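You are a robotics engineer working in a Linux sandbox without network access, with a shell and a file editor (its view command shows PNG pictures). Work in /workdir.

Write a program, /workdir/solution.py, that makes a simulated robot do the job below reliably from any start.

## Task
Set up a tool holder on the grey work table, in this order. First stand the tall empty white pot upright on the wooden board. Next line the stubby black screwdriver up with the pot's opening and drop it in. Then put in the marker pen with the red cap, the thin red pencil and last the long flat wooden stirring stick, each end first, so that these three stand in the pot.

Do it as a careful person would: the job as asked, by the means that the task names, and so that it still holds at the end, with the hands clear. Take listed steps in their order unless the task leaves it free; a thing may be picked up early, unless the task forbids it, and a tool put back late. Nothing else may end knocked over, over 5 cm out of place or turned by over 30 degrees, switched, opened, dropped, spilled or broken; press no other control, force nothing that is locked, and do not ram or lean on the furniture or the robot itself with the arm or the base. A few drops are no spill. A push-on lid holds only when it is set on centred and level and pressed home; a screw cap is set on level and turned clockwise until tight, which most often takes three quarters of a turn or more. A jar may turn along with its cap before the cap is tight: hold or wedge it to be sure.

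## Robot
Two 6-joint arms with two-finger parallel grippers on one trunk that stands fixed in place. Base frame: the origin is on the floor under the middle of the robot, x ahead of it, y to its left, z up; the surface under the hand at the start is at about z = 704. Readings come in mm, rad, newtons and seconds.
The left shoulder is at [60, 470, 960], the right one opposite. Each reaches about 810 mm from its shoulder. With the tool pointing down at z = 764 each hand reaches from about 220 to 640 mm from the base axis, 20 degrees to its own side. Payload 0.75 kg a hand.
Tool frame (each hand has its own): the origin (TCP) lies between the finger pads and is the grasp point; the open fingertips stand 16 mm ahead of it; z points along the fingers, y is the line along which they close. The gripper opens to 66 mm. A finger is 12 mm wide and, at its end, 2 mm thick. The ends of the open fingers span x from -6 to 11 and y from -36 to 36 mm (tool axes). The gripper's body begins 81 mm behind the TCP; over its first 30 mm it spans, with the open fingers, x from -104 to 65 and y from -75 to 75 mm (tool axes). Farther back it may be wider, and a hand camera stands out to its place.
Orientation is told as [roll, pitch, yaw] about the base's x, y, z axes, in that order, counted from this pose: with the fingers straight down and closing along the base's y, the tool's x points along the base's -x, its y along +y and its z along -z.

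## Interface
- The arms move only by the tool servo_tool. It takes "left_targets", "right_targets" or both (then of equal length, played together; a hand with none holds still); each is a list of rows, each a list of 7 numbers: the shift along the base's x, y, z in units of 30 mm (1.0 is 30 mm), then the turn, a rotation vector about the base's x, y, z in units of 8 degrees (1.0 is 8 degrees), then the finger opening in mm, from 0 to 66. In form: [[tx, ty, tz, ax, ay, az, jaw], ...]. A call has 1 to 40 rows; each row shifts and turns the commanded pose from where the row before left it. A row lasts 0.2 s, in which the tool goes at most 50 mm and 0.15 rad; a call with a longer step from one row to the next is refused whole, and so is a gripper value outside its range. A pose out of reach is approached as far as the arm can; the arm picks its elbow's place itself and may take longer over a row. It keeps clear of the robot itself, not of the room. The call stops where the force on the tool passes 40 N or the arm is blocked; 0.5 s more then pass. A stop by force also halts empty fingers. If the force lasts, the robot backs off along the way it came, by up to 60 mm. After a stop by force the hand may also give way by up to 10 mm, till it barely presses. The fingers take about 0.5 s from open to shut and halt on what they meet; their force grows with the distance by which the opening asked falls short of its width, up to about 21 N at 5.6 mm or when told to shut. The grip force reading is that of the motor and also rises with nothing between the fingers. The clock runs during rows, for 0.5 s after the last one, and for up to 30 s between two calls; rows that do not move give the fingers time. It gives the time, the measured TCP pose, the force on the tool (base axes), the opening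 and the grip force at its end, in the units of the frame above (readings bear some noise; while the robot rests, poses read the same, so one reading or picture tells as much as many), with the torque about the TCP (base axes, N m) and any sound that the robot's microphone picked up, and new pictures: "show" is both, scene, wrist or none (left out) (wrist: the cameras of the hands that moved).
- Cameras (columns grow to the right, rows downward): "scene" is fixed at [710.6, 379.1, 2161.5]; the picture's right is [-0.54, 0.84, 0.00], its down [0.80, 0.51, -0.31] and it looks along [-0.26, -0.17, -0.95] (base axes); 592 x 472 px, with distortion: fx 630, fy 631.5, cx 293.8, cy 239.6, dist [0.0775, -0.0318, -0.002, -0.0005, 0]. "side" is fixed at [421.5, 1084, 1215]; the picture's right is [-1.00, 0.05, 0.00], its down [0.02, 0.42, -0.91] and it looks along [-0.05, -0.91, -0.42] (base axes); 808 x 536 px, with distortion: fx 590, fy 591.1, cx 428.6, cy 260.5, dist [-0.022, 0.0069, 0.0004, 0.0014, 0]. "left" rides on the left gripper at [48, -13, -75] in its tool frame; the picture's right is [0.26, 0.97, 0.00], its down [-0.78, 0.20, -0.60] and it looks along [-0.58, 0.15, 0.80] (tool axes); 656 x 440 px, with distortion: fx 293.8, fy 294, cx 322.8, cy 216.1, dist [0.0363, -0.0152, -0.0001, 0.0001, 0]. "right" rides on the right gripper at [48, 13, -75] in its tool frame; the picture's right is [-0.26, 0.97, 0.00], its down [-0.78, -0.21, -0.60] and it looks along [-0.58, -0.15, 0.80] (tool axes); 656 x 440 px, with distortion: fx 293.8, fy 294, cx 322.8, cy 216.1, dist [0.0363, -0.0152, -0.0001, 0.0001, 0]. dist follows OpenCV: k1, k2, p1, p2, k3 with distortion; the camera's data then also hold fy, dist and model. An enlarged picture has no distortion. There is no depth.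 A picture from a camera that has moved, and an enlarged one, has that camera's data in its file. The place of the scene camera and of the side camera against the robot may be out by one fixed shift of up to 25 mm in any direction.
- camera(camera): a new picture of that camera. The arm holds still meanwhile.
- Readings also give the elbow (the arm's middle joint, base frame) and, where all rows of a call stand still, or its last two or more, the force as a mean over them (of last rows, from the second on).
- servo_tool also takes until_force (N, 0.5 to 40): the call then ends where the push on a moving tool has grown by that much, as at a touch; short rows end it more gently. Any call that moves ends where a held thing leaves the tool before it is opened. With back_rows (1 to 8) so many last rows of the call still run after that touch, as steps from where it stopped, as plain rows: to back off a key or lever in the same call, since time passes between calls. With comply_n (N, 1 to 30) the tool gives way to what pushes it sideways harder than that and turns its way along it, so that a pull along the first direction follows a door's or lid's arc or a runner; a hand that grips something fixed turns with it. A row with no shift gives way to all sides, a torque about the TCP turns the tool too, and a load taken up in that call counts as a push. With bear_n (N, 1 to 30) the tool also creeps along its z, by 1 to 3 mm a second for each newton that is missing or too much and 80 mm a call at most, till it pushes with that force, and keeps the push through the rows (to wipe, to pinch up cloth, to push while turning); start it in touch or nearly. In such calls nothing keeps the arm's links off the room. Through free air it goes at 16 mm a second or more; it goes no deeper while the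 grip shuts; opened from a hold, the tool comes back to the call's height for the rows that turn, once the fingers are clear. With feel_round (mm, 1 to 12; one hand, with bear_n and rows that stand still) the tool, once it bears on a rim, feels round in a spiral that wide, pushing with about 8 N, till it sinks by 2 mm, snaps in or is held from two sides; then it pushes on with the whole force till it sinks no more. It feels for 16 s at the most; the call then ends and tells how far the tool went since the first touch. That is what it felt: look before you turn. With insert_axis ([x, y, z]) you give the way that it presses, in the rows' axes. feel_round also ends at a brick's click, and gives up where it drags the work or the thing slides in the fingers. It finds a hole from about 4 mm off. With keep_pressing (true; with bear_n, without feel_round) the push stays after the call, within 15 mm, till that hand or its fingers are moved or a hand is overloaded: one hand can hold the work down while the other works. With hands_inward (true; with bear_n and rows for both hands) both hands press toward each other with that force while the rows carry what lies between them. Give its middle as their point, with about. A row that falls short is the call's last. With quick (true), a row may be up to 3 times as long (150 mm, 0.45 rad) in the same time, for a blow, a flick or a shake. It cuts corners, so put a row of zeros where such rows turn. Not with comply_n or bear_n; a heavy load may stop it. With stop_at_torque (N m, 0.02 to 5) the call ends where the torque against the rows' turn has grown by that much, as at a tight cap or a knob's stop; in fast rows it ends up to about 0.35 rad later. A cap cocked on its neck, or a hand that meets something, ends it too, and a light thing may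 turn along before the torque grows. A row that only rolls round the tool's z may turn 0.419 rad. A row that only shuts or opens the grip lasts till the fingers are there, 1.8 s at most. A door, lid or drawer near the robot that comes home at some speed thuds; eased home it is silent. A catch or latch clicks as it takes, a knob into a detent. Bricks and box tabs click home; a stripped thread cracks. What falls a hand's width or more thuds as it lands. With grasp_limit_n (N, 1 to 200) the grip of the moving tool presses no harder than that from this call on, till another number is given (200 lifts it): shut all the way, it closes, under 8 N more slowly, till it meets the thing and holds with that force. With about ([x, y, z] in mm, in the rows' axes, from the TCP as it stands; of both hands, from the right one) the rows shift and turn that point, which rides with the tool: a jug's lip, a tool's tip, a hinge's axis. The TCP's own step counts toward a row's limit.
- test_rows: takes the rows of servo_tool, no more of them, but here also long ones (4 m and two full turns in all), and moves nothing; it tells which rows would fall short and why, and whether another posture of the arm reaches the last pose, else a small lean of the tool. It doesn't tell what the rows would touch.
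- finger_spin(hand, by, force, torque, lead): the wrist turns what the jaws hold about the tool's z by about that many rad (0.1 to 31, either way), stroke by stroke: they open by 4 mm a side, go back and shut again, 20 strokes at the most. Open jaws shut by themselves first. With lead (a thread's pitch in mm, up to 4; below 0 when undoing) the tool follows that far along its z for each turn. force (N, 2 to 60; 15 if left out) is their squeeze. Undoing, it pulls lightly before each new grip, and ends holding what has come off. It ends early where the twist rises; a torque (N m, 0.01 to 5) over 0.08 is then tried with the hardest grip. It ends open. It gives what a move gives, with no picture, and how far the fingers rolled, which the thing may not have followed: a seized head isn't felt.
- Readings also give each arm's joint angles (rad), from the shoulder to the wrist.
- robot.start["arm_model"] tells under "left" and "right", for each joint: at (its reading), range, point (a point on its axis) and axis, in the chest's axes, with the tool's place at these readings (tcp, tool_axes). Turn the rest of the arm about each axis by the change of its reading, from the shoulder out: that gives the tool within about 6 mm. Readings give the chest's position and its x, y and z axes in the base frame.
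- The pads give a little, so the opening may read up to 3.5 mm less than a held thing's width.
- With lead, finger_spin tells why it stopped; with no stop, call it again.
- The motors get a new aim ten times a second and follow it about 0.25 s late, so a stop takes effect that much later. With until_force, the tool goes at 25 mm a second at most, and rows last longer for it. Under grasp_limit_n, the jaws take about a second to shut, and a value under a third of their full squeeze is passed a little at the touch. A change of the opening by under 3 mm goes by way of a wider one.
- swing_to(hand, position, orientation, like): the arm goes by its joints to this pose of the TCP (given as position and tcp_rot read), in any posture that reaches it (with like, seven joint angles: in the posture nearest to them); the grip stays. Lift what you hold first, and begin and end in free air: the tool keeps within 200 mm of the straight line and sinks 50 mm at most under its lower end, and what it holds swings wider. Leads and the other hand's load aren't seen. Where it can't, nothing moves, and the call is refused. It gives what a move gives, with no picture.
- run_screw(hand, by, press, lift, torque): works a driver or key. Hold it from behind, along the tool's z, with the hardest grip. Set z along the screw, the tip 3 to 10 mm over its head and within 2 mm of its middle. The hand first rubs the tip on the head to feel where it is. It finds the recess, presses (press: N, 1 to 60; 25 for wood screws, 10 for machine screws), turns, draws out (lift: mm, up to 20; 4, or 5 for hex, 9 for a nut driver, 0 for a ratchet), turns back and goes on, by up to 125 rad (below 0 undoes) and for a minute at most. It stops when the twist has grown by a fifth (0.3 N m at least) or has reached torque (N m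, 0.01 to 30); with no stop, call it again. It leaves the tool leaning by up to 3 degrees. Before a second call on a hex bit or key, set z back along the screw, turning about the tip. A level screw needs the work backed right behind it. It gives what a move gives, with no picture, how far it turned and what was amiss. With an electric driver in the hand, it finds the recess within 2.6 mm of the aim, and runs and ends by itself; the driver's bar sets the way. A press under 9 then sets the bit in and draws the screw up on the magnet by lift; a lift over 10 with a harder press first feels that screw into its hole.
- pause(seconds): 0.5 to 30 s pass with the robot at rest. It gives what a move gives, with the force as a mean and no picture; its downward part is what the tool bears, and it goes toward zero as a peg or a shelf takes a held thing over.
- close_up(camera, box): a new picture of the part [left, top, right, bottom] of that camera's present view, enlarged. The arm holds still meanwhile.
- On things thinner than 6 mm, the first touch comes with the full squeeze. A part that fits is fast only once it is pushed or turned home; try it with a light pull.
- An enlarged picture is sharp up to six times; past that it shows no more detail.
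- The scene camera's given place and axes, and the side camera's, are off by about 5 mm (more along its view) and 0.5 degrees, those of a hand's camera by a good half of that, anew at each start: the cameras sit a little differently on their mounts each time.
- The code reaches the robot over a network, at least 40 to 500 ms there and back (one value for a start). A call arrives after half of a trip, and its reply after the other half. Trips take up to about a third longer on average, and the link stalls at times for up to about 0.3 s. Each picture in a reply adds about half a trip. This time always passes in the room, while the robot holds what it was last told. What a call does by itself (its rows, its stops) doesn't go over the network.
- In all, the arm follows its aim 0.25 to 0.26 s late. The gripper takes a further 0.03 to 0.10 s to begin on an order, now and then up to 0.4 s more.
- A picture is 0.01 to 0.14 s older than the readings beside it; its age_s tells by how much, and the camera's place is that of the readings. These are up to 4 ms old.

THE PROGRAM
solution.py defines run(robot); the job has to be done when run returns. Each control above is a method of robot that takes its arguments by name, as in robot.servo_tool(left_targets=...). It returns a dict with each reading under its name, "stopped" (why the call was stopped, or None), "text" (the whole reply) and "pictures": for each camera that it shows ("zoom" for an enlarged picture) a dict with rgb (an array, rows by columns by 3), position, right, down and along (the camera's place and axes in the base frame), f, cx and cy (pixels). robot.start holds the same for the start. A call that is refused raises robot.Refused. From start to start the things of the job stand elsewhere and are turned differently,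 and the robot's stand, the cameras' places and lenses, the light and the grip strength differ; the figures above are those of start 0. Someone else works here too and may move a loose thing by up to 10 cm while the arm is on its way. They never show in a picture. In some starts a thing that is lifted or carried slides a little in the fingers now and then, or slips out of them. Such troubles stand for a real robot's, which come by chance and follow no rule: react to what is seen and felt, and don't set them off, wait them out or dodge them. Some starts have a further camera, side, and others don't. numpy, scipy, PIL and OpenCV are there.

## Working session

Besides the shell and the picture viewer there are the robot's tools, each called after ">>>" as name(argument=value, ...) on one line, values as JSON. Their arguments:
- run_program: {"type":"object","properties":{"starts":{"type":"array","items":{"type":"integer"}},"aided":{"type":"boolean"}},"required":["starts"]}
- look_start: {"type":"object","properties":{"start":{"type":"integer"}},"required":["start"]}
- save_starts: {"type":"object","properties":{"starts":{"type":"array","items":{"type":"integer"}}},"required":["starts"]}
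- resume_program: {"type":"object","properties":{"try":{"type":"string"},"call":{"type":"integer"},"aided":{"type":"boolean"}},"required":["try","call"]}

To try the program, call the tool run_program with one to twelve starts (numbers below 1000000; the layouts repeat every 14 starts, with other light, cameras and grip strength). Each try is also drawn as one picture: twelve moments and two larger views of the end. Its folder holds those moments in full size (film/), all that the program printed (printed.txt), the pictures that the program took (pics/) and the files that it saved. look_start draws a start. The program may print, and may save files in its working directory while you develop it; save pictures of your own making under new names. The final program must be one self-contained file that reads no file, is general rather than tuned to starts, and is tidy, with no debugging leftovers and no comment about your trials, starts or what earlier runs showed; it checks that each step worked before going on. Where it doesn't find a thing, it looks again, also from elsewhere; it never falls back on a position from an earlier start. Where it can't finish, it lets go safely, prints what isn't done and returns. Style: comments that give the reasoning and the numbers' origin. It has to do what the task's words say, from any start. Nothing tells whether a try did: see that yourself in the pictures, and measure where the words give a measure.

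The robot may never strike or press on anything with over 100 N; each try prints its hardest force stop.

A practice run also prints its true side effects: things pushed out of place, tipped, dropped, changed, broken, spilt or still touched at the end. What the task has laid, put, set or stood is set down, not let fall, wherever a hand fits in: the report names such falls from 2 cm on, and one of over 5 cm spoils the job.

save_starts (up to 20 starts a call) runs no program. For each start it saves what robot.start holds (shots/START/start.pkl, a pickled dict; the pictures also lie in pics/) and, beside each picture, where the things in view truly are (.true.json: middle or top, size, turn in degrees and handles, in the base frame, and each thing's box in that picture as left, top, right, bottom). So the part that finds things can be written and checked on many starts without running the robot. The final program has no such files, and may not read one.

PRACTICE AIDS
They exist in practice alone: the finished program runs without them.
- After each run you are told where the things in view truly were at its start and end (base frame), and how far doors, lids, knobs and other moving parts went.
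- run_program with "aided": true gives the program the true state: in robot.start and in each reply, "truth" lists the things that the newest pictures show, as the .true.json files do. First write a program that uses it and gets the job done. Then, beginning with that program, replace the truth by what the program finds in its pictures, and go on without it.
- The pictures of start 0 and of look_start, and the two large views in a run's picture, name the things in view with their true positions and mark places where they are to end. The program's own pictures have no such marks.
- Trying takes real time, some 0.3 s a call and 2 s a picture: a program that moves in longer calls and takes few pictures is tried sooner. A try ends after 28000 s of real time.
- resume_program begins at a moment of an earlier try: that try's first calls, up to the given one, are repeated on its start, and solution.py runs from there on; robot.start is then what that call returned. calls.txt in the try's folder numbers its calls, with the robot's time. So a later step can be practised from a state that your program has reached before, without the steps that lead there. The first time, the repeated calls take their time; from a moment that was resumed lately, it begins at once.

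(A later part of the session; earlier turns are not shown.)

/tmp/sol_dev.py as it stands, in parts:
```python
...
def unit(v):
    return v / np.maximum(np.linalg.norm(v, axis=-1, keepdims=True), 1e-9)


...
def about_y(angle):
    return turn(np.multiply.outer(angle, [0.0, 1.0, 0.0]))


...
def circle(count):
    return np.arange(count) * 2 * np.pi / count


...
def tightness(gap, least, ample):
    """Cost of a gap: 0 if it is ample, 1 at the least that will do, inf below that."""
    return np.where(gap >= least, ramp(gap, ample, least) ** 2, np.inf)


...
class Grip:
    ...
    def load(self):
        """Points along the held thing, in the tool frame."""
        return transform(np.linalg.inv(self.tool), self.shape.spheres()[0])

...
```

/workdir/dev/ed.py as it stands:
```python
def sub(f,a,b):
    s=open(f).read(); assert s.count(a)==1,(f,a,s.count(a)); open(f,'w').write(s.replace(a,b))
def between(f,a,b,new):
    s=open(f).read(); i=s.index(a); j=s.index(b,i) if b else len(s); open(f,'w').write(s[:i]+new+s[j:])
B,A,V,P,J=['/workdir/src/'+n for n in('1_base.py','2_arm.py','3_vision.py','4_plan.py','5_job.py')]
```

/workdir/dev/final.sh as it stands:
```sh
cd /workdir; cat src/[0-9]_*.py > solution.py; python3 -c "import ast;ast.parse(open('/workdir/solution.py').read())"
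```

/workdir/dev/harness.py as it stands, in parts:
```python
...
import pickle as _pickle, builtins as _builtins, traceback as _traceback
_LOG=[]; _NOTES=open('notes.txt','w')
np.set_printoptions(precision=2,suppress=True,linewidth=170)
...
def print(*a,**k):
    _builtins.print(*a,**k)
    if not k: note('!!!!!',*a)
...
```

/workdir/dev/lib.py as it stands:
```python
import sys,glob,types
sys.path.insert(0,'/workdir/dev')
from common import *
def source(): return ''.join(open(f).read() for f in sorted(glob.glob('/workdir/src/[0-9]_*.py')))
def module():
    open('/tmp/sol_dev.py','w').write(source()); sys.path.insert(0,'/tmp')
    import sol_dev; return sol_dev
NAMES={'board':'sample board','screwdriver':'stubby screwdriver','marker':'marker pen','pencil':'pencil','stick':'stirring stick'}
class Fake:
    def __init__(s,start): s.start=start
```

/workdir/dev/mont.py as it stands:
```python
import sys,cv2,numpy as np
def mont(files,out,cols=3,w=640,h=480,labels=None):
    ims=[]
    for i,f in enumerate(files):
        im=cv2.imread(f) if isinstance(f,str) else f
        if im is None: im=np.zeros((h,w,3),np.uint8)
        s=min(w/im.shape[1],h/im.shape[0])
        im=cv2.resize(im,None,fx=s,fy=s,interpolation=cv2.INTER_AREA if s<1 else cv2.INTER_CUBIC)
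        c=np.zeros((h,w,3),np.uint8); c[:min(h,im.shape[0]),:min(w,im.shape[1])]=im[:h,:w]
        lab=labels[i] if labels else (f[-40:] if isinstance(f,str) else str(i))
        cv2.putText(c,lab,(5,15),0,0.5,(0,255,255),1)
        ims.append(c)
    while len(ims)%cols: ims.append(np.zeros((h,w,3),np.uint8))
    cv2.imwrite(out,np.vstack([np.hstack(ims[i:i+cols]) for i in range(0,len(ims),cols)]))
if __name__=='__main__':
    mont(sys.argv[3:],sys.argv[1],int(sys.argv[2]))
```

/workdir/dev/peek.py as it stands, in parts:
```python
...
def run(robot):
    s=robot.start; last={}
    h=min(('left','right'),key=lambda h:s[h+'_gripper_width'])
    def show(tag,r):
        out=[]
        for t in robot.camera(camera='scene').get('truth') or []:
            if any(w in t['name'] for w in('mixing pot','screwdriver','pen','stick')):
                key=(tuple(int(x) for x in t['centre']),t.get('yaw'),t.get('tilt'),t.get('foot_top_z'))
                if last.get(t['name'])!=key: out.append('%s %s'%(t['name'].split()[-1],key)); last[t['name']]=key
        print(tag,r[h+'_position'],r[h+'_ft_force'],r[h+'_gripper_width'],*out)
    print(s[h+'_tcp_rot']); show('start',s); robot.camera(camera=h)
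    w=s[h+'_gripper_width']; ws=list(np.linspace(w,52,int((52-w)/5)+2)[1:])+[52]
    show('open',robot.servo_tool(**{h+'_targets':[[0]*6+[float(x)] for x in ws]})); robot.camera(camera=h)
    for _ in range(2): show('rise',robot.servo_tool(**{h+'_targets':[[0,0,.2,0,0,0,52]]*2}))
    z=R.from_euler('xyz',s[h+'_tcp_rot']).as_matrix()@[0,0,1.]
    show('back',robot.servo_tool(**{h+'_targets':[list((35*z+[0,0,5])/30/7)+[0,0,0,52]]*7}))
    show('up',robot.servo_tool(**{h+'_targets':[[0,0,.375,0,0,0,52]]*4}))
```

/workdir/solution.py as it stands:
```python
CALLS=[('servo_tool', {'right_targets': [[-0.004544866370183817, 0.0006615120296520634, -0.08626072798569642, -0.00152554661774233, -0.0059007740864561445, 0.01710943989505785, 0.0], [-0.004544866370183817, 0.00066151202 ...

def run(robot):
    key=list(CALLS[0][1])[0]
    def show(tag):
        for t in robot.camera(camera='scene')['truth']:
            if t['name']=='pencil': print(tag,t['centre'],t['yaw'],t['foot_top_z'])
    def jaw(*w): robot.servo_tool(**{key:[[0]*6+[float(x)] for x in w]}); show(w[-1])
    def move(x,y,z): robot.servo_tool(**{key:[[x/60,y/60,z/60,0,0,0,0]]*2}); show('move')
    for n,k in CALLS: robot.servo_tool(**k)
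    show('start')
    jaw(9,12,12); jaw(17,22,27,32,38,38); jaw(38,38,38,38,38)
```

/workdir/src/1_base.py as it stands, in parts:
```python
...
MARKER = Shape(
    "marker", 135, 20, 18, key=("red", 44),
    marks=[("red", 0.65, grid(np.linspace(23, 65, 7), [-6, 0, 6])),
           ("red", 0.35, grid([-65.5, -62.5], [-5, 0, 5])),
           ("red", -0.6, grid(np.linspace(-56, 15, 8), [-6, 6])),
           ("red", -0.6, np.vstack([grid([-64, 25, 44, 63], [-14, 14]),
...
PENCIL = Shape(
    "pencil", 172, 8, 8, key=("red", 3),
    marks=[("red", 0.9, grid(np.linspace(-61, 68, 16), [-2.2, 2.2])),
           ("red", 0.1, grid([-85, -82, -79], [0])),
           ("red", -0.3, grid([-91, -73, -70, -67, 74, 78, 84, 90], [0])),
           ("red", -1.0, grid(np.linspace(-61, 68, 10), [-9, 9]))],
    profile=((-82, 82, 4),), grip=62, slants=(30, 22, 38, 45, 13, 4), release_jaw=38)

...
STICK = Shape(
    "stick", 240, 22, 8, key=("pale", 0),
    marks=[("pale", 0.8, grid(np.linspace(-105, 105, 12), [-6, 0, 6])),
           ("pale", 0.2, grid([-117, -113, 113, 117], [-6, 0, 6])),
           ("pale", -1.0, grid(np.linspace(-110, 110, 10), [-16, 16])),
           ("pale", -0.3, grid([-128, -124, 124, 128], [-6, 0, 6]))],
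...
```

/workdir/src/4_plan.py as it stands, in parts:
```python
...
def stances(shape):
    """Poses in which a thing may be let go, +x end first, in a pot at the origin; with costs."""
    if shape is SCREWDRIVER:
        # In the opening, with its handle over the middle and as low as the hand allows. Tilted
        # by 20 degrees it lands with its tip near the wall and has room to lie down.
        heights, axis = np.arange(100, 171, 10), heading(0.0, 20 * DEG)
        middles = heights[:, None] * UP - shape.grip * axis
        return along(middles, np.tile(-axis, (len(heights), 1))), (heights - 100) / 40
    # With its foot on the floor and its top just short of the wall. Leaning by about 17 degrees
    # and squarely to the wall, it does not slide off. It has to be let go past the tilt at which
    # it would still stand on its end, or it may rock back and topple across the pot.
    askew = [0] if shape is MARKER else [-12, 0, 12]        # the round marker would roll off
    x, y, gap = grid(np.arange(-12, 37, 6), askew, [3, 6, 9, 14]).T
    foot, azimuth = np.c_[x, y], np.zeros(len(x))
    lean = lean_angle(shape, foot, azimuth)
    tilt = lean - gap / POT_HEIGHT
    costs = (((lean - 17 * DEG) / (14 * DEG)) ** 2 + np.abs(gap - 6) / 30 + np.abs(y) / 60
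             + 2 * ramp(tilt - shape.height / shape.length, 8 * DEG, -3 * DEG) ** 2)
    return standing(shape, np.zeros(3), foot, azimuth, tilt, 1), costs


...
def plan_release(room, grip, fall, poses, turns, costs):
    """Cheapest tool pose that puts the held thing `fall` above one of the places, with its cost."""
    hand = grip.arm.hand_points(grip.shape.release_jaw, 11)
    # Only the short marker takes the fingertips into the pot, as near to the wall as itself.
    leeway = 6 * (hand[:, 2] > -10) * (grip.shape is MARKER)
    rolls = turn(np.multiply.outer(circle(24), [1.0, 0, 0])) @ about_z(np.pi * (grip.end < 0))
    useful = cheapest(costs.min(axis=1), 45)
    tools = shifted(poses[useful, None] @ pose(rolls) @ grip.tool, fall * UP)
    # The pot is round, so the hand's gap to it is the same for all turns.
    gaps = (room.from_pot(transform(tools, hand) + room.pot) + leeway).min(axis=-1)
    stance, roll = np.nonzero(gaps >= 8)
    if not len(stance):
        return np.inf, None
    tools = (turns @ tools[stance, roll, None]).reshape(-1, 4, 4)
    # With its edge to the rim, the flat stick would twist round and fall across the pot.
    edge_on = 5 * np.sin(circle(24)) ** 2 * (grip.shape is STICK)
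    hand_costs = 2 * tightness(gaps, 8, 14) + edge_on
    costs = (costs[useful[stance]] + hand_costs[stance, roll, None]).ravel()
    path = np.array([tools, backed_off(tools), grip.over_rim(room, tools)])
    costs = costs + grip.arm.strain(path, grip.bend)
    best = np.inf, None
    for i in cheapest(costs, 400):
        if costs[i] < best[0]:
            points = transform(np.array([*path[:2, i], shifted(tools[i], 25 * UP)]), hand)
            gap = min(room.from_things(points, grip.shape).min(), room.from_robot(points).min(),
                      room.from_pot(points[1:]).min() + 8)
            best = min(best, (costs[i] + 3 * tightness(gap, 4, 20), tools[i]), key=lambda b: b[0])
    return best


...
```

```bash
cd /workdir; cat > dev/theld.py <<'E'
import sys; sys.path.insert(0,'/workdir/dev')
from lib import *; import pickle,glob,re
S=module()
for name in ('marker','pencil','stick'):
  print(name)
  for f in sorted(sum((glob.glob('runs/%s_*/log.pkl'%r) for r in sys.argv[1:]),[])):
    log,V=pickle.load(open(f,'rb')); notes=open(f.replace('log.pkl','notes.txt')).read().splitlines()
    plan=None; last=None
    for l in notes:
        if l.startswith('PLAN '+name): plan=l
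        m=re.match(r'\s+#(\d+) close_up',l)
        if m: call=int(m.group(1))
        if l.startswith('HELD') and name in l.replace('marker pen','marker'): last=(plan,call)
    if not last: continue
    plan,call=last; nums=[np.array(x.split(),float) for x in re.findall(r'\[([^\]]*)\]',plan)]; d=nums[1]*np.sign(nums[1][2]); h=plan.split()[2]
    t=[t for t in log[call][2]['truth'] if name in t['name']][0]; sh={s.name:s for s in S.TOOLS}[name]
    r=log[call-1][2]; R=S.Rotation.from_euler('xyz',r[h+'_tcp_rot']).as_matrix()@S.about_y(np.pi)
    az=np.degrees(np.arctan2(d[1],d[0])); daz=(t['yaw']-az+90)%180-90
    roll=np.degrees(np.arcsin(abs(R[:2,1]@S.unit(d[:2]))))
    side=np.hypot(*d[:2])*np.tan(np.radians(daz)); tang=np.cross(S.UP,S.unit(d*[1,1,0]))
    end=[x for x in [v for v in V if any(name in q['name'] for q in v['truth'] or [])][-1]['truth'] if name in x['name']][0]
    print(f[5:16],' '.join(plan.split()[2:11]),'tilt %.0f roll %.0f daz %.0f side err %.1f deg (towards tool z %.2f)'%(np.degrees(np.arcsin(np.hypot(*d[:2]))),roll,daz,np.degrees(side),np.sign(side)*tang@R[:,2]),'end z',end['centre'][2])
E
python3 dev/theld.py 019 021 037
```

```text
marker
019_start57 right cost 3.70 end 1 slant 38 lean -0 tilt 9 roll 3 daz -2 side err -0.3 deg (towards tool z -0.01) end z 788.0
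019_start58 left cost 1.52 end 1 slant 38 lean -0 tilt 13 roll 1 daz 4 side err 0.9 deg (towards tool z -0.00) end z 786.0
019_start59 right cost 1.42 end 1 slant 38 lean -0 tilt 11 roll 17 daz 1 side err 0.2 deg (towards tool z 0.23) end z 787.0
019_start60 right cost 1.52 end 1 slant 45 lean -0 tilt 13 roll 2 daz -2 side err -0.4 deg (towards tool z -0.02) end z 786.0
019_start61 left cost 2.20 end -1 slant -38 lean -0 tilt 8 roll 3 daz 1 side err 0.2 deg (towards tool z 0.02) end z 788.0
019_start62 right cost 1.03 end -1 slant 38 lean 0 tilt 11 roll 3 daz 8 side err 1.6 deg (towards tool z 0.01) end z 771.0
019_start63 left cost 1.88 end -1 slant -38 lean -0 tilt 11 roll 0 daz 5 side err 0.9 deg (towards tool z -0.00) end z 787.0
019_start64 right cost 6.10 end -1 slant 45 lean 0 tilt 8 roll 1 daz -2 side err -0.3 deg (towards tool z -0.02) end z 788.0
019_start65 right cost 2.09 end -1 slant -38 lean -0 tilt 8 roll 16 daz 7 side err 0.9 deg (towards tool z -0.24) end z 787.0
019_start66 right cost 1.14 end 1 slant 38 lean -0 tilt 13 roll 0 daz -1 side err -0.3 deg (towards tool z 0.06) end z 786.0
019_start67 right cost 1.50 end 1 slant 45 lean -0 tilt 11 roll 2 daz 2 side err 0.3 deg (towards tool z 0.03) end z 787.0
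021_start55 left cost 1.50 end 1 slant 38 lean -0 tilt 13 roll 1 daz 1 side err 0.2 deg (towards tool z -0.05) end z 786.0
021_start56 right cost 2.82 end -1 slant -31 lean -0 tilt 10 roll 16 daz -2 side err -0.4 deg (towards tool z 0.22) end z 787.0
021_start57 right cost 1.15 end 1 slant 38 lean -0 tilt 11 roll 3 daz -9 side err -1.8 deg (towards tool z 0.01) end z 787.0
021_start60 right cost 2.30 end 1 slant -45 lean -0 tilt 11 roll 1 daz -0 side err -0.1 deg (towards tool z 0.02) end z 787.0
021_start61 left cost 1.63 end -1 slant -38 lean -0 tilt 11 roll 1 daz -1 side err -0.3 deg (towards tool z -0.00) end z 787.0
021_start62 right cost 1.62 end -1 slant 38 lean 0 tilt 11 roll 3 daz 0 side err 0.1 deg (towards tool z 0.01) end z 787.0
021_start64 right cost 5.29 end -1 slant 45 lean 0 tilt 11 roll 0 daz -3 side err -0.5 deg (towards tool z -0.01) end z 787.0
021_start66 right cost 1.44 end 1 slant -38 lean -0 tilt 11 roll 1 daz 2 side err 0.5 deg (towards tool z 0.01) end z 787.0
037_start71 right cost 3.11 end 1 slant 45 lean -0 tilt 8 roll 32 daz 1 side err 0.2 deg (towards tool z 0.37) end z 787.0
037_start72 left cost 1.95 end 1 slant 38 lean -0 tilt 13 roll 2 daz 4 side err 0.9 deg (towards tool z -0.00) end z 787.0
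037_start73 right cost 0.79 end 1 slant 38 lean -0 tilt 11 roll 3 daz 3 side err 0.5 deg (towards tool z 0.03) end z 787.0
037_start75 left cost 1.51 end -1 slant -38 lean -0 tilt 13 roll 2 daz -5 side err -1.1 deg (towards tool z -0.03) end z 787.0
037_start79 right cost 0.76 end -1 slant 38 lean 0 tilt 11 roll 0 daz 6 side err 1.0 deg (towards tool z -0.01) end z 787.0
037_start85 right cost 1.41 end 1 slant 38 lean -0 tilt 11 roll 2 daz 2 side err 0.4 deg (towards tool z -0.01) end z 787.0
037_start86 left cost 1.74 end 1 slant -38 lean -0 tilt 13 roll 0 daz 3 side err 0.7 deg (towards tool z 0.02) end z 787.0
037_start91 left cost 1.22 end -1 slant -38 lean -0 tilt 11 roll 1 daz 6 side err 1.0 deg (towards tool z 0.00) end z 787.0
pencil
019_start57 right cost 1.82 end -1 slant 45 lean 0 tilt 10 roll 60 daz -28 side err -5.5 deg (towards tool z -0.63) end z 786.0
019_start58 right cost 1.21 end -1 slant 22 lean 0 tilt 9 roll 74 daz -6 side err -0.9 deg (towards tool z -0.90) end z 805.0
019_start59 right cost 0.33 end -1 slant 30 lean 0 tilt 9 roll 0 daz -3 side err -0.5 deg (towards tool z 0.02) end z 805.0
019_start60 right cost 0.61 end 1 slant 30 lean -0 tilt 8 roll 46 daz 7 side err 1.0 deg (towards tool z 0.62) end z 804.0
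019_start61 right cost 1.60 end -1 slant 30 lean 0 tilt 9 roll 15 daz -7 side err -1.1 deg (towards tool z 0.23) end z 789.0
019_start62 right cost 0.38 end 1 slant 30 lean -0 tilt 9 roll 1 daz 1 side err 0.2 deg (towards tool z -0.01) end z 787.0
019_start63 right cost 0.80 end -1 slant 30 lean 0 tilt 8 roll 33 daz -1 side err -0.2 deg (towards tool z 0.42) end z 804.0
019_start64 right cost 1.54 end 1 slant 38 lean -0 tilt 11 roll 43 daz 6 side err 1.2 deg (towards tool z 0.54) end z 804.0
019_start65 right cost 0.67 end 1 slant 30 lean -0 tilt 8 roll 47 daz 2 side err 0.2 deg (towards tool z 0.64) end z 804.0
019_start66 right cost 0.93 end 1 slant 30 lean -0 tilt 9 roll 0 daz -7 side err -1.1 deg (towards tool z -0.01) end z 787.0
019_start67 right cost 0.59 end 1 slant 30 lean -0 tilt 10 roll 13 daz -5 side err -0.8 deg (towards tool z 0.21) end z 803.0
021_start55 right cost 0.53 end 1 slant 30 lean -0 tilt 9 roll 3 daz 0 side err 0.1 deg (towards tool z -0.04) end z 805.0
021_start56 right cost 1.41 end -1 slant 45 lean 0 tilt 13 roll 58 daz -16 side err -3.6 deg (towards tool z -0.60) end z 803.0
021_start57 right cost 1.56 end -1 slant 45 lean 0 tilt 13 roll 69 daz 0 side err 0.0 deg (towards tool z 0.00) end z 804.0
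021_start60 right cost 0.52 end 1 slant 30 lean -0 tilt 10 roll 79 daz -0 side err -0.0 deg (towards tool z 0.86) end z 804.0
021_start61 right cost 1.11 end -1 slant 30 lean 0 tilt 10 roll 73 daz -4 side err -0.7 deg (towards tool z 0.83) end z 805.0
021_start62 right cost 1.67 end -1 slant -30 lean -0 tilt 10 roll 82 daz -2 side err -0.3 deg (towards tool z -0.88) end z 786.0
021_start64 right cost 1.28 end 1 slant 38 lean -0 tilt 10 roll 73 daz 11 side err 2.0 deg (towards tool z 0.76) end z 804.0
021_start66 right cost 0.91 end 1 slant 30 lean -0 tilt 10 roll 71 daz 5 side err 0.9 deg (towards tool z -0.85) end z 805.0
037_start71 right cost 1.58 end -1 slant -45 lean -0 tilt 10 roll 55 daz 3 side err 0.6 deg (towards tool z 0.60) end z 805.0
037_start72 right cost 0.87 end -1 slant 22 lean 0 tilt 10 roll 84 daz -7 side err -1.3 deg (towards tool z -0.94) end z 805.0
037_start73 right cost 0.45 end -1 slant 30 lean 0 tilt 10 roll 80 daz -1 side err -0.2 deg (towards tool z 0.85) end z 805.0
037_start75 right cost 1.23 end -1 slant 38 lean 0 tilt 10 roll 72 daz -3 side err -0.5 deg (towards tool z 0.76) end z 805.0
037_start79 right cost 0.54 end 1 slant 30 lean -0 tilt 10 roll 79 daz 1 side err 0.2 deg (towards tool z 0.85) end z 805.0
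037_start85 right cost 1.59 end -1 slant 45 lean 0 tilt 13 roll 76 daz 22 side err 5.1 deg (towards tool z -0.69) end z 786.0
037_start86 right cost 1.16 end -1 slant 22 lean 0 tilt 9 roll 57 daz 0 side err 0.0 deg (towards tool z -0.82) end z 786.0
037_start91 right cost 0.67 end -1 slant 30 lean 0 tilt 10 roll 68 daz 5 side err 1.0 deg (towards tool z 0.85) end z 805.0
stick
019_start57 left cost 0.18 end 1 slant 22 lean -0 tilt 9 roll 1 daz 16 side err 2.4 deg (towards tool z -0.00) end z 840.0
019_start58 left cost 1.16 end -1 slant 13 lean 0 tilt 9 roll 3 daz 1 side err 0.2 deg (towards tool z -0.04) end z 839.0
019_start59 left cost 0.60 end 1 slant 22 lean -0 tilt 8 roll 16 daz 12 side err 1.8 deg (towards tool z 0.25) end z 839.0
019_start60 left cost 1.27 end 1 slant 30 lean -0 tilt 8 roll 18 daz -4 side err -0.5 deg (towards tool z -0.25) end z 840.0
019_start61 left cost 0.23 end -1 slant 22 lean 0 tilt 9 roll 0 daz -7 side err -1.1 deg (towards tool z 0.01) end z 839.0
019_start62 left cost 2.43 end 1 slant 13 lean -0 tilt 5 roll 17 daz 3 side err 0.3 deg (towards tool z 0.28) end z 818.0
019_start63 left cost 0.15 end 1 slant 22 lean -0 tilt 9 roll 1 daz 1 side err 0.1 deg (towards tool z -0.02) end z 838.0
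019_start65 left cost 0.44 end 1 slant 22 lean -0 tilt 8 roll 2 daz 5 side err 0.7 deg (towards tool z -0.05) end z 830.0
019_start66 left cost 2.23 end 1 slant 22 lean -0 tilt 8 roll 27 daz 23 side err 3.4 deg (towards tool z 0.44) end z 826.0
019_start67 left cost 0.78 end -1 slant -22 lean -0 tilt 8 roll 0 daz 3 side err 0.4 deg (towards tool z -0.01) end z 839.0
021_start55 left cost 0.77 end 1 slant 30 lean -0 tilt 8 roll 5 daz 9 side err 1.3 deg (towards tool z -0.07) end z 839.0
021_start56 left cost 1.06 end 1 slant 30 lean -0 tilt 8 roll 2 daz 10 side err 1.5 deg (towards tool z -0.04) end z 840.0
021_start57 left cost 0.25 end -1 slant 22 lean 0 tilt 9 roll 2 daz 8 side err 1.2 deg (towards tool z 0.02) end z 833.0
021_start60 left cost 0.71 end -1 slant 30 lean 0 tilt 8 roll 2 daz 1 side err 0.1 deg (towards tool z 0.00) end z 835.0
021_start61 left cost 0.29 end -1 slant 22 lean 0 tilt 9 roll 1 daz -12 side err -1.9 deg (towards tool z 0.01) end z 839.0
021_start62 left cost 2.34 end 1 slant 30 lean -0 tilt 9 roll 0 daz -7 side err -1.1 deg (towards tool z 0.01) end z 838.0
021_start64 left cost 1.60 end 1 slant 13 lean -0 tilt 8 roll 2 daz -3 side err -0.4 deg (towards tool z -0.03) end z 838.0
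021_start66 left cost 2.30 end 1 slant 22 lean -0 tilt 8 roll 1 daz 3 side err 0.4 deg (towards tool z -0.00) end z 839.0
037_start71 left cost 0.30 end -1 slant 22 lean 0 tilt 8 roll 2 daz 6 side err 0.8 deg (towards tool z 0.02) end z 838.0
037_start72 left cost 0.98 end -1 slant 13 lean 0 tilt 8 roll 0 daz -7 side err -1.0 deg (towards tool z 0.00) end z 837.0
037_start73 left cost 0.36 end -1 slant 22 lean 0 tilt 9 roll 0 daz -1 side err -0.2 deg (towards tool z 0.00) end z 839.0
037_start75 left cost 0.45 end -1 slant 22 lean 0 tilt 8 roll 0 daz -4 side err -0.6 deg (towards tool z -0.01) end z 839.0
037_start79 left cost 0.71 end 1 slant 22 lean -0 tilt 9 roll 16 daz 2 side err 0.4 deg (towards tool z -0.28) end z 838.0
037_start85 left cost 0.25 end -1 slant 22 lean 0 tilt 8 roll 2 daz 5 side err 0.7 deg (towards tool z -0.02) end z 840.0
037_start86 left cost 0.43 end 1 slant 22 lean -0 tilt 9 roll 0 daz 8 side err 1.3 deg (towards tool z 0.02) end z 839.0
037_start91 left cost 0.51 end 1 slant 22 lean -0 tilt 8 roll 1 daz 6 side err 0.9 deg (towards tool z 0.02) end z 834.0
```

```bash
cd /workdir; cp -r src bak/src_037; sh dev/final.sh; cat dev/tplan.py; (time python3 dev/tplan.py 0 1 2 3 4 5 6 7 8 9 10 11 12 13 > /tmp/tp_before.txt) 2>&1 | grep real; cat > /tmp/e.py <<'E'
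import sys; sys.path.insert(0,'/workdir/dev')
from ed import *
sub(P,'''    # With its edge to the rim, the flat stick would twist round and fall across the pot.
    edge_on = 5 * np.sin(circle(24)) ** 2 * (grip.shape is STICK)
    hand_costs = 2 * tightness(gaps, 8, 14) + edge_on
''','''    # The fingers had best close along the wall. The pencil may pivot by 5 degrees between the
    # pads, which then only changes its lean, and the stick meets the rim with its flat side.
    crosswise = {PENCIL: 1, STICK: 5}.get(grip.shape, 0) * np.sin(circle(24)) ** 2
    hand_costs = 2 * tightness(gaps, 8, 14) + crosswise
''')
sub(P,'''    askew = [0] if shape is MARKER else [-12, 0, 12]        # the round marker would roll off
''','''    askew = [-12, 0, 12] if shape is STICK else [0]         # a round thing would roll off
''')
sub(B,'slants=(30, 22, 38, 45, 13, 4), release_jaw=38','slants=(30, 22, 38, 13, 45, 4), release_jaw=38')
E
python3 /tmp/e.py; sh dev/final.sh; python3 dev/lint.py; python3 dev/tplan.py 0 1 2 3 4 5 6 7 8 9 10 11 12 13 > /tmp/tp_after.txt; paste -d'\n' <(grep -i penc /tmp/tp_before.txt | cut -c1-170) <(grep -i penc /tmp/tp_after.txt | cut -c1-170)
```

```text
import sys; sys.path.insert(0,'/workdir/dev')
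from lib import *; import time
S=module()
def truth_room(d,T):
    arms=[S.Arm(Fake(d),h) for h in('left','right')]; room=S.Room(arms)
    t=T['sample board']; room.board=S.along(np.array(t['centre'],float),S.heading(np.radians(t['yaw'])))
    room.pot=np.r_[T['mixing pot']['centre'][:2],704.]
    for sh in S.TOOLS:
        t=T[NAMES[sh.name]]; room.things[sh]=S.along(np.r_[t['centre'][:2],704+sh.height/2],S.heading(np.radians(t['yaw'])))
    p=d['pictures']['scene']; room.map_table(S.View(p,S.camera_pose(p),[s for a in arms for s in a.solids()],room.board))
    return arms,room
def play(arms,room):
    for sh in S.TOOLS:
        t0=time.time()
        c,g,rel=S.plan_grip(arms,room,sh)
        if c>S.AWKWARD:
            c2,g2,spot=S.plan_regrip(arms,room,sh)
            print('   regrip? %.1f %.1f'%(c,c2),room.things[sh][:2,3],room.things[sh][:2,0],None if spot is None else (spot[:2,3],spot[:2,0]))
            if c2+1.0<c: room.things[sh]=spot; c,g,rel=S.plan_grip(arms,room,sh)
        if g is None: print('   !!!',sh.name); del room.things[sh]; continue
        pick=room.things[sh]@g.tool; P=rel@np.linalg.inv(g.tool)
        hand=g.arm.hand_points(sh.width+12,11); cs,rs=sh.spheres()
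        print('  ',sh.name[:3],g.arm.side[0],'c%.2f'%c,'slant %.0f'%np.degrees(np.arcsin(pick[2,0])),'cl %.0f'%room.clearance(S.transform(pick,g.arm.hand_points(sh.width+26,11)),sh),g.arm.solve(pick),g.arm.solve(rel),'tilt %.0f'%np.degrees(np.arccos(abs(P[2,0]))),'az %.0f'%np.degrees(np.arctan2(P[1,0]*P[2,0],P[0,0]*P[2,0])),'roll %.0f'%np.degrees(np.arcsin(abs(P[2,1])/np.hypot(P[2,1],P[2,2]))),'z %.0f'%(P[2,3]-room.pot[2]),'gap %.0f'%room.clearance(S.transform(rel,hand),sh),'foot %.0f'%(room.from_things(S.transform(P,cs),sh)-rs).min(),'%.1fs'%(time.time()-t0))
        if sh is S.SCREWDRIVER: P=S.along(room.pot+[0,0,20],S.unit(P[:3,0]*[1,1,0]))
        room.things[sh]=P
if __name__=='__main__':
  for s in map(int,sys.argv[1:]):
    d,T=load(s); arms,room=truth_room(d,T); t0=time.time()
    for a in arms: S.plan_calibration(a,room)
    arm,f,l,tg=S.plan_pot(arms,room)
    print(s,'pot',arm.side,tg,arm.solve(S.shifted(f,room.pot)),arm.solve(S.shifted(l,tg)),'off %.0f'%np.linalg.norm(tg[:2]-room.board[:2,3]),'%.1fs'%(time.time()-t0))
    room.pot=tg; play(arms,room)
real	1m23.639s
unused global run
unused function run
```

```bash
cd /workdir; f(){ grep " pen \|!!!" $1 | sed 's/\[[^]]*\]//g; s/  */ /g'; }; paste -d'|' <(f /tmp/tp_before.txt) <(f /tmp/tp_after.txt); grep -c "regrip" /tmp/tp_before.txt /tmp/tp_after.txt; for x in before after; do grep " sti " /tmp/tp_$x.txt | awk '{printf "%s ",$3}'; echo; done
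```

```text
 pen r c2.31 slant -22 cl 99 tilt 10 az -105 roll 90 z 89 gap 7 foot 21 1.1s| pen r c0.98 slant 30 cl 55 tilt 11 az -75 roll 0 z 95 gap 14 foot 17 5.4s
 pen r c1.59 slant -45 cl 107 tilt 13 az -150 roll 75 z 89 gap 8 foot 17 0.5s| pen r c2.07 slant -45 cl 107 tilt 8 az -150 roll 0 z 90 gap 14 foot 16 0.5s
 pen r c0.86 slant 22 cl 100 tilt 10 az -90 roll 90 z 89 gap 7 foot 21 0.7s| pen r c1.26 slant 22 cl 100 tilt 9 az -75 roll 0 z 96 gap 13 foot 21 0.5s
 pen r c0.53 slant 30 cl 19 tilt 10 az -120 roll 90 z 89 gap 8 foot 19 0.8s| pen r c0.91 slant 38 cl 19 tilt 9 az 105 roll 0 z 90 gap 16 foot 12 0.8s
 pen r c0.45 slant 30 cl 258 tilt 10 az -120 roll 90 z 89 gap 8 foot 19 0.9s| pen r c0.90 slant 38 cl 76 tilt 9 az 15 roll 0 z 90 gap 16 foot 12 0.9s
 pen r c1.14 slant 30 cl 45 tilt 10 az -90 roll 75 z 89 gap 8 foot 22 0.8s| pen r c1.23 slant 30 cl 45 tilt 11 az -105 roll 0 z 95 gap 14 foot 14 0.7s
 pen r c1.39 slant -30 cl 18 tilt 10 az 15 roll 0 z 89 gap 16 foot 15 0.6s| pen r c1.39 slant -30 cl 18 tilt 10 az 15 roll 0 z 89 gap 16 foot 15 0.4s
 pen r c0.83 slant 30 cl 192 tilt 10 az -90 roll 75 z 89 gap 8 foot 13 0.7s| pen r c1.26 slant 22 cl 196 tilt 11 az 105 roll 15 z 95 gap 14 foot 15 0.8s
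 pen r c1.99 slant 38 cl 52 tilt 10 az -105 roll 60 z 89 gap 9 foot 13 3.3s| pen r c2.03 slant 38 cl 52 tilt 9 az -105 roll 0 z 96 gap 16 foot 12 1.4s
 pen r c0.48 slant 30 cl 24 tilt 10 az -135 roll 90 z 89 gap 8 foot 19 0.9s| pen r c0.86 slant 38 cl 18 tilt 9 az 90 roll 0 z 90 gap 16 foot 12 0.9s
 pen r c0.80 slant 30 cl 28 tilt 10 az 90 roll 0 z 89 gap 16 foot 13 0.7s| pen r c0.80 slant 30 cl 28 tilt 10 az 90 roll 0 z 89 gap 16 foot 13 0.4s
 pen r c0.50 slant 30 cl 235 tilt 10 az -120 roll 90 z 89 gap 8 foot 19 0.6s| pen r c0.95 slant 38 cl 235 tilt 9 az 15 roll 0 z 90 gap 16 foot 12 0.6s
 pen r c0.44 slant 30 cl 78 tilt 10 az -135 roll 90 z 89 gap 8 foot 19 0.6s| pen r c0.77 slant 30 cl 78 tilt 11 az -75 roll 0 z 95 gap 14 foot 15 0.5s
 pen r c0.50 slant 30 cl 157 tilt 10 az -135 roll 90 z 89 gap 8 foot 19 0.6s| pen r c0.83 slant 30 cl 157 tilt 11 az -75 roll 0 z 95 gap 14 foot 15 0.6s
/tmp/tp_before.txt:6
/tmp/tp_after.txt:7
c0.69 c0.29 c0.59 c0.51 c0.46 c0.19 c1.29 c0.16 c1.00 c0.31 c2.39 c0.68 c1.33 c0.64 
c0.67 c0.59 c0.59 c0.46 c0.58 c0.19 c1.29 c0.19 c1.00 c0.48 c2.39 c0.80 c1.14 c0.68 
```

```bash
cd /workdir; cp bak/src_037/4_plan.py src/4_plan.py; cat > /tmp/e.py <<'E'
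import sys; sys.path.insert(0,'/workdir/dev')
from ed import *
sub(P,'''    askew = [0] if shape is MARKER else [-12, 0, 12]        # the round marker would roll off
''','''    askew = [-12, 0, 12] if shape is STICK else [0]         # a round thing would roll off
''')
E
python3 /tmp/e.py; sh dev/final.sh; python3 dev/lint.py; python3 dev/tplan.py 0 1 2 3 4 5 6 7 8 9 10 11 12 13 > /tmp/tp_after.txt; f(){ grep " pen \|!!!" $1 | sed 's/\[[^]]*\]//g; s/  */ /g'; }; f /tmp/tp_after.txt; cp solution.py bak/final_040.py; cp -r src bak/src_040
```

```text
unused global run
unused function run
 pen r c2.31 slant -22 cl 99 tilt 10 az -105 roll 90 z 89 gap 7 foot 21 0.6s
 pen r c1.79 slant -45 cl 107 tilt 13 az -150 roll 75 z 89 gap 8 foot 17 0.4s
 pen r c0.86 slant 22 cl 100 tilt 10 az -90 roll 90 z 89 gap 7 foot 21 0.5s
 pen r c0.53 slant 30 cl 19 tilt 10 az -120 roll 90 z 89 gap 8 foot 19 0.7s
 pen r c0.45 slant 30 cl 258 tilt 10 az -120 roll 90 z 89 gap 8 foot 19 0.8s
 pen r c1.14 slant 30 cl 45 tilt 10 az -90 roll 75 z 89 gap 8 foot 22 0.4s
 pen r c1.39 slant -30 cl 18 tilt 10 az 15 roll 0 z 89 gap 16 foot 15 0.4s
 pen r c0.83 slant 30 cl 192 tilt 10 az -90 roll 75 z 89 gap 8 foot 13 0.4s
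 pen r c1.99 slant 38 cl 52 tilt 10 az -105 roll 60 z 89 gap 9 foot 13 1.4s
 pen r c0.48 slant 30 cl 24 tilt 10 az -135 roll 90 z 89 gap 8 foot 19 0.7s
 pen r c0.80 slant 30 cl 28 tilt 10 az 90 roll 0 z 89 gap 16 foot 13 0.5s
 pen r c0.50 slant 30 cl 235 tilt 10 az -120 roll 90 z 89 gap 8 foot 19 0.4s
 pen r c0.44 slant 30 cl 78 tilt 10 az -135 roll 90 z 89 gap 8 foot 19 0.4s
 pen r c0.50 slant 30 cl 157 tilt 10 az -135 roll 90 z 89 gap 8 foot 19 0.4s
```

>>> run_program(starts=[92,93,94,95,96,97,98,99,100,101,102,103])

```text
start 92: the program ran to its end; ended at 406 s after 342 calls; force stops 0; side effects: none; picture: runs/040_start92/film.png
truly, at the start (base frame, mm): mixing pot middle [427.0, 238.0, 769.0], turned 2.0 degrees; sample board middle [550.0, 37.0, 710.0], turned -12.0 degrees; stubby screwdriver middle [390.0, -435.0, 720.0], turned 63.0 degrees; marker pen middle [458.0, -258.0, 713.0], turned 177.0 degrees; pencil middle [463.0, -198.0, 708.0], turned 5.0 degrees; stirring stick middle [550.0, 337.0, 708.0], turned -1.0 degrees
truly, at the end (base frame, mm): mixing pot middle [541.0, 51.0, 781.0], turned -8.0 degrees; sample board middle [550.0, 37.0, 710.0], turned -12.0 degrees; stubby screwdriver middle [533.0, 57.0, 732.0], turned -103.0 degrees; marker pen middle [498.0, 39.0, 788.0], turned -163.0 degrees; pencil middle [561.0, 3.0, 805.0], turned 119.0 degrees; stirring stick middle [594.0, 57.0, 834.0], turned -179.0 degrees; lifter lever middle [458.0, -700.0, 766.0], turned to 48.0 degrees (shut 48.0, open 0.0); suction lifter middle [480.0, -700.0, 760.0], turned -90.0 degrees
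truly, parts that move: lifter lever turns from 48 (shut) to 0 (open) degrees: 48 at the start, 48 to 48 on the way, 48 at the end

start 93: the program ran to its end; ended at 525 s after 382 calls; force stops 0; side effects: none; picture: runs/040_start93/film.png
truly, at the start (base frame, mm): mixing pot middle [460.0, 213.0, 769.0], turned -131.0 degrees; sample board middle [442.0, -13.0, 710.0], turned 4.0 degrees; stubby screwdriver middle [335.0, -377.0, 720.0], turned -41.0 degrees; marker pen middle [554.0, -194.0, 713.0], turned -61.0 degrees; pencil middle [365.0, -202.0, 708.0], turned -49.0 degrees; stirring stick middle [411.0, 364.0, 708.0], turned -8.0 degrees
truly, at the end (base frame, mm): mixing pot middle [443.0, 3.0, 781.0], turned -120.0 degrees; sample board middle [442.0, -13.0, 710.0], turned 4.0 degrees; stubby screwdriver middle [442.0, 7.0, 736.0], turned -68.0 degrees; marker pen middle [484.0, 2.0, 788.0], turned 6.0 degrees; pencil middle [408.0, -35.0, 805.0], turned -134.0 degrees; stirring stick middle [386.0, 2.0, 837.0], turned -179.0 degrees
truly, parts that move: lifter lever turns from 48 (shut) to 0 (open) degrees: 48 at the start, 48 to 48 on the way, 48 at the end
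Setback while putting in the pencil: stopped (right hand): the held thing left the tool; the commanded pose is now the measured one

start 94: the program ran to its end; ended at 375 s after 298 calls; force stops 0; side effects: none; picture: runs/040_start94/film.png
truly, at the start (base frame, mm): mixing pot middle [378.0, 102.0, 769.0], turned 111.0 degrees; sample board middle [388.0, -146.0, 710.0], turned -76.0 degrees; stubby screwdriver middle [491.0, -536.0, 720.0], turned 80.0 degrees; marker pen middle [418.0, -383.0, 713.0], turned 0.0 degrees; pencil middle [384.0, -516.0, 708.0], turned -43.0 degrees; stirring stick middle [473.0, 360.0, 708.0], turned 116.0 degrees
truly, at the end (base frame, mm): mixing pot middle [386.0, -149.0, 781.0], turned 95.0 degrees; sample board middle [388.0, -146.0, 710.0], turned -76.0 degrees; stubby screwdriver middle [381.0, -150.0, 736.0], turned -40.0 degrees; marker pen middle [424.0, -138.0, 787.0], turned -166.0 degrees; pencil middle [346.0, -187.0, 805.0], turned 50.0 degrees; stirring stick middle [401.0, -94.0, 839.0], turned 76.0 degrees; lifter lever middle [358.0, -650.0, 766.0], turned to 48.0 degrees (shut 48.0, open 0.0); suction lifter middle [380.0, -650.0, 760.0], turned -90.0 degrees
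truly, parts that move: lifter lever turns from 48 (shut) to 0 (open) degrees: 48 at the start, 48 to 48 on the way, 48 at the end

start 95: the program ran to its end; ended at 425 s after 328 calls; force stops 0; side effects: none; picture: runs/040_start95/film.png
truly, at the start (base frame, mm): mixing pot middle [386.0, 234.0, 769.0], turned -111.0 degrees; sample board middle [384.0, -40.0, 710.0], turned -22.0 degrees; stubby screwdriver middle [485.0, -446.0, 720.0], turned 116.0 degrees; marker pen middle [315.0, -263.0, 713.0], turned 98.0 degrees; pencil middle [522.0, -279.0, 708.0], turned 76.0 degrees; stirring stick middle [453.0, 461.0, 708.0], turned 38.0 degrees
truly, at the end (base frame, mm): mixing pot middle [389.0, -54.0, 781.0], turned -122.0 degrees; sample board middle [384.0, -40.0, 710.0], turned -22.0 degrees; stubby screwdriver middle [390.0, -59.0, 736.0], turned 140.0 degrees; marker pen middle [388.0, -16.0, 787.0], turned -92.0 degrees; pencil middle [352.0, -91.0, 805.0], turned 44.0 degrees; stirring stick middle [443.0, -44.0, 839.0], turned 175.0 degrees; lifter lever middle [359.0, -600.0, 766.0], turned to 48.0 degrees (shut 48.0, open 0.0); suction lifter middle [380.0, -600.0, 760.0], turned -90.0 degrees
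truly, parts that move: lifter lever turns from 48 (shut) to 0 (open) degrees: 48 at the start, 48 to 48 on the way, 48 at the end

start 96: the program ran to its end; ended at 476 s after 339 calls; force stops 0; side effects: none; picture: runs/040_start96/film.png
truly, at the start (base frame, mm): mixing pot middle [424.0, 144.0, 769.0], turned -7.0 degrees; sample board middle [462.0, -81.0, 710.0], turned -18.0 degrees; stubby screwdriver middle [424.0, -487.0, 720.0], turned 55.0 degrees; marker pen middle [332.0, -227.0, 713.0], turned -180.0 degrees; pencil middle [351.0, -327.0, 708.0], turned 13.0 degrees; stirring stick middle [325.0, 360.0, 708.0], turned 57.0 degrees
truly, at the end (base frame, mm): mixing pot middle [452.0, -72.0, 781.0], turned 32.0 degrees; sample board middle [462.0, -81.0, 710.0], turned -18.0 degrees; stubby screwdriver middle [448.0, -68.0, 737.0], turned 4.0 degrees; marker pen middle [487.0, -92.0, 787.0], turned 155.0 degrees; pencil middle [465.0, -25.0, 804.0], turned 75.0 degrees; stirring stick middle [448.0, -128.0, 837.0], turned -82.0 degrees; lifter lever middle [359.0, -650.0, 766.0], turned to 48.0 degrees (shut 48.0, open 0.0); suction lifter middle [380.0, -650.0, 760.0], turned -90.0 degrees
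truly, parts that move: lifter lever turns from 48 (shut) to 0 (open) degrees: 48 at the start, 48 to 48 on the way, 48 at the end
Setback while standing the pot on the board: the pot is not where it was

start 97: the program ran to its end; ended at 350 s after 313 calls; force stops 0; side effects: none; picture: runs/040_start97/film.png
truly, at the start (base frame, mm): mixing pot middle [375.0, 244.0, 769.0], turned -174.0 degrees; sample board middle [400.0, 47.0, 710.0], turned 173.0 degrees; stubby screwdriver middle [352.0, -345.0, 720.0], turned -112.0 degrees; marker pen middle [355.0, -146.0, 713.0], turned -47.0 degrees; pencil middle [343.0, -235.0, 708.0], turned -8.0 degrees; stirring stick middle [458.0, 413.0, 708.0], turned 29.0 degrees
truly, at the end (base frame, mm): mixing pot middle [392.0, 50.0, 781.0], turned -172.0 degrees; sample board middle [400.0, 47.0, 710.0], turned 173.0 degrees; stubby screwdriver middle [395.0, 56.0, 734.0], turned -39.0 degrees; marker pen middle [427.0, 72.0, 787.0], turned -148.0 degrees; pencil middle [357.0, 12.0, 805.0], turned -134.0 degrees; stirring stick middle [409.0, -5.0, 838.0], turned 106.0 degrees; lifter lever middle [359.0, -600.0, 766.0], turned to 48.0 degrees (shut 48.0, open 0.0); suction lifter middle [380.0, -600.0, 760.0], turned -90.0 degrees
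truly, parts that move: lifter lever turns from 48 (shut) to 0 (open) degrees: 48 at the start, 48 to 48 on the way, 48 at the end

start 98: the program ran to its end; ended at 395 s after 335 calls; force stops 0; side effects: none; picture: runs/040_start98/film.png
truly, at the start (base frame, mm): mixing pot middle [526.0, 339.0, 769.0], turned 16.0 degrees; sample board middle [458.0, 29.0, 710.0], turned -172.0 degrees; stubby screwdriver middle [353.0, -187.0, 720.0], turned -175.0 degrees; marker pen middle [364.0, -133.0, 713.0], turned 176.0 degrees; pencil middle [505.0, -195.0, 708.0], turned -170.0 degrees; stirring stick middle [466.0, 543.0, 708.0], turned -21.0 degrees
truly, at the end (base frame, mm): mixing pot middle [471.0, 41.0, 781.0], turned 23.0 degrees; sample board middle [458.0, 29.0, 710.0], turned -172.0 degrees; stubby screwdriver middle [478.0, 39.0, 737.0], turned -146.0 degrees; marker pen middle [461.0, 80.0, 787.0], turned 100.0 degrees; pencil middle [471.0, -8.0, 804.0], turned -86.0 degrees; stirring stick middle [522.0, 17.0, 838.0], turned 164.0 degrees; lifter lever middle [408.0, -700.0, 766.0], turned to 48.0 degrees (shut 48.0, open 0.0); suction lifter middle [430.0, -700.0, 760.0], turned -90.0 degrees
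truly, parts that move: lifter lever turns from 48 (shut) to 0 (open) degrees: 48 at the start, 48 to 48 on the way, 48 at the end
Setback while putting in the screwdriver: stopped in row 9 (right hand): the held thing left the tool; the commanded pose is now the measured one

start 99: the program ran to its end; ended at 356 s after 311 calls; force stops 0; side effects: none; picture: runs/040_start99/film.png
truly, at the start (base frame, mm): mixing pot middle [471.0, 279.0, 769.0], turned -174.0 degrees; sample board middle [389.0, 36.0, 710.0], turned 98.0 degrees; stubby screwdriver middle [377.0, -335.0, 720.0], turned 61.0 degrees; marker pen middle [430.0, -120.0, 713.0], turned 0.0 degrees; pencil middle [512.0, -280.0, 708.0], turned -144.0 degrees; stirring stick middle [519.0, 475.0, 708.0], turned 123.0 degrees
truly, at the end (base frame, mm): mixing pot middle [396.0, 25.0, 781.0], turned -171.0 degrees; sample board middle [389.0, 36.0, 710.0], turned 98.0 degrees; stubby screwdriver middle [391.0, 16.0, 736.0], turned 131.0 degrees; marker pen middle [405.0, 60.0, 787.0], turned -106.0 degrees; pencil middle [353.0, -6.0, 805.0], turned -129.0 degrees; stirring stick middle [452.0, 24.0, 835.0], turned -3.0 degrees; lifter lever middle [408.0, -700.0, 766.0], turned to 48.0 degrees (shut 48.0, open 0.0); suction lifter middle [430.0, -700.0, 760.0], turned -90.0 degrees
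truly, parts that move: lifter lever turns from 48 (shut) to 0 (open) degrees: 48 at the start, 48 to 48 on the way, 48 at the end

start 100: the program ran to its end; ended at 408 s after 363 calls; force stops 0; side effects: none; picture: runs/040_start100/film.png
truly, at the start (base frame, mm): mixing pot middle [365.0, 486.0, 769.0], turned 38.0 degrees; sample board middle [381.0, 100.0, 710.0], turned 66.0 degrees; stubby screwdriver middle [510.0, -226.0, 720.0], turned -4.0 degrees; marker pen middle [402.0, -93.0, 713.0], turned -14.0 degrees; pencil middle [307.0, -186.0, 708.0], turned 24.0 degrees; stirring stick middle [393.0, 610.0, 708.0], turned 2.0 degrees
truly, at the end (base frame, mm): mixing pot middle [376.0, 114.0, 781.0], turned 38.0 degrees; sample board middle [381.0, 100.0, 710.0], turned 66.0 degrees; stubby screwdriver middle [365.0, 116.0, 732.0], turned -83.0 degrees; marker pen middle [413.0, 104.0, 787.0], turned 165.0 degrees; pencil middle [332.0, 87.0, 805.0], turned -145.0 degrees; stirring stick middle [402.0, 163.0, 839.0], turned 73.0 degrees; lifter lever middle [358.0, -600.0, 766.0], turned to 48.0 degrees (shut 48.0, open 0.0); suction lifter middle [380.0, -600.0, 760.0], turned -90.0 degrees
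truly, parts that move: lifter lever turns from 48 (shut) to 0 (open) degrees: 48 at the start, 48 to 48 on the way, 48 at the end
Setback while putting in the screwdriver: the screwdriver is not where it was

start 101: the program ran to its end; ended at 376 s after 300 calls; force stops 0; side effects: none; picture: runs/040_start101/film.png
truly, at the start (base frame, mm): mixing pot middle [403.0, 213.0, 769.0], turned -82.0 degrees; sample board middle [415.0, -41.0, 710.0], turned 17.0 degrees; stubby screwdriver middle [451.0, -349.0, 720.0], turned -22.0 degrees; marker pen middle [585.0, -186.0, 713.0], turned 77.0 degrees; pencil middle [427.0, -245.0, 708.0], turned 144.0 degrees; stirring stick middle [438.0, 470.0, 708.0], turned -101.0 degrees
truly, at the end (base frame, mm): mixing pot middle [416.0, -50.0, 781.0], turned -86.0 degrees; sample board middle [415.0, -41.0, 710.0], turned 16.0 degrees; stubby screwdriver middle [412.0, -55.0, 737.0], turned 92.0 degrees; marker pen middle [385.0, -20.0, 788.0], turned -59.0 degrees; pencil middle [466.0, -56.0, 804.0], turned 160.0 degrees; stirring stick middle [438.0, 2.0, 839.0], turned -108.0 degrees; lifter lever middle [409.0, -650.0, 766.0], turned to 48.0 degrees (shut 48.0, open 0.0); suction lifter middle [430.0, -650.0, 760.0], turned -90.0 degrees
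truly, parts that move: lifter lever turns from 48 (shut) to 0 (open) degrees: 48 at the start, 48 to 48 on the way, 48 at the end

start 102: the program ran to its end; ended at 445 s after 346 calls; force stops 0; side effects: none; picture: runs/040_start102/film.png
truly, at the start (base frame, mm): mixing pot middle [333.0, 179.0, 769.0], turned -178.0 degrees; sample board middle [381.0, -52.0, 710.0], turned 147.0 degrees; stubby screwdriver middle [312.0, -480.0, 720.0], turned -143.0 degrees; marker pen middle [509.0, -245.0, 713.0], turned 21.0 degrees; pencil middle [476.0, -419.0, 708.0], turned -69.0 degrees; stirring stick middle [439.0, 316.0, 708.0], turned -164.0 degrees; tiling sponge middle [630.0, 275.0, 727.0]
truly, at the end (base frame, mm): mixing pot middle [380.0, -63.0, 781.0], turned 173.0 degrees; sample board middle [381.0, -52.0, 710.0], turned 147.0 degrees; stubby screwdriver middle [377.0, -71.0, 736.0], turned 127.0 degrees; marker pen middle [390.0, -24.0, 787.0], turned -104.0 degrees; pencil middle [341.0, -99.0, 805.0], turned 43.0 degrees; stirring stick middle [322.0, -60.0, 839.0], turned -179.0 degrees
truly, parts that move: lifter lever turns from 48 (shut) to 0 (open) degrees: 48 at the start, 48 to 48 on the way, 48 at the end
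Setback while standing the pot on the board: the pot is not where it was

start 103: the program ran to its end; ended at 447 s after 336 calls; force stops 0; side effects: none; picture: runs/040_start103/film.png
truly, at the start (base frame, mm): mixing pot middle [431.0, 372.0, 769.0], turned 57.0 degrees; sample board middle [465.0, 92.0, 710.0], turned -28.0 degrees; stubby screwdriver middle [465.0, -342.0, 720.0], turned -4.0 degrees; marker pen middle [380.0, -97.0, 713.0], turned 156.0 degrees; pencil middle [446.0, -285.0, 708.0], turned 175.0 degrees; stirring stick middle [397.0, 521.0, 708.0], turned 7.0 degrees
truly, at the end (base frame, mm): mixing pot middle [478.0, 89.0, 781.0], turned 55.0 degrees; sample board middle [465.0, 92.0, 710.0], turned -28.0 degrees; stubby screwdriver middle [481.0, 84.0, 729.0], turned 142.0 degrees; marker pen middle [518.0, 110.0, 788.0], turned 28.0 degrees; pencil middle [430.0, 74.0, 805.0], turned -166.0 degrees; stirring stick middle [466.0, 144.0, 839.0], turned 86.0 degrees; lifter lever middle [409.0, -700.0, 766.0], turned to 48.0 degrees (shut 48.0, open 0.0); suction lifter middle [430.0, -700.0, 760.0], turned -90.0 degrees
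truly, parts that move: lifter lever turns from 48 (shut) to 0 (open) degrees: 48 at the start, 48 to 48 on the way, 48 at the end
Setback while putting in the pencil: the fingers missed the pencil
```

```bash
cd /workdir/runs; python3 - <<'E'
import sys,glob; sys.path.insert(0,'/workdir/dev')
from mont import mont
fs=[sorted(glob.glob('040_start%d/pics/*.png'%s))[-1] for s in range(92,104)]
mont(fs,'/tmp/ends.png',4,480,322)
E
```

```text
(no output)
```

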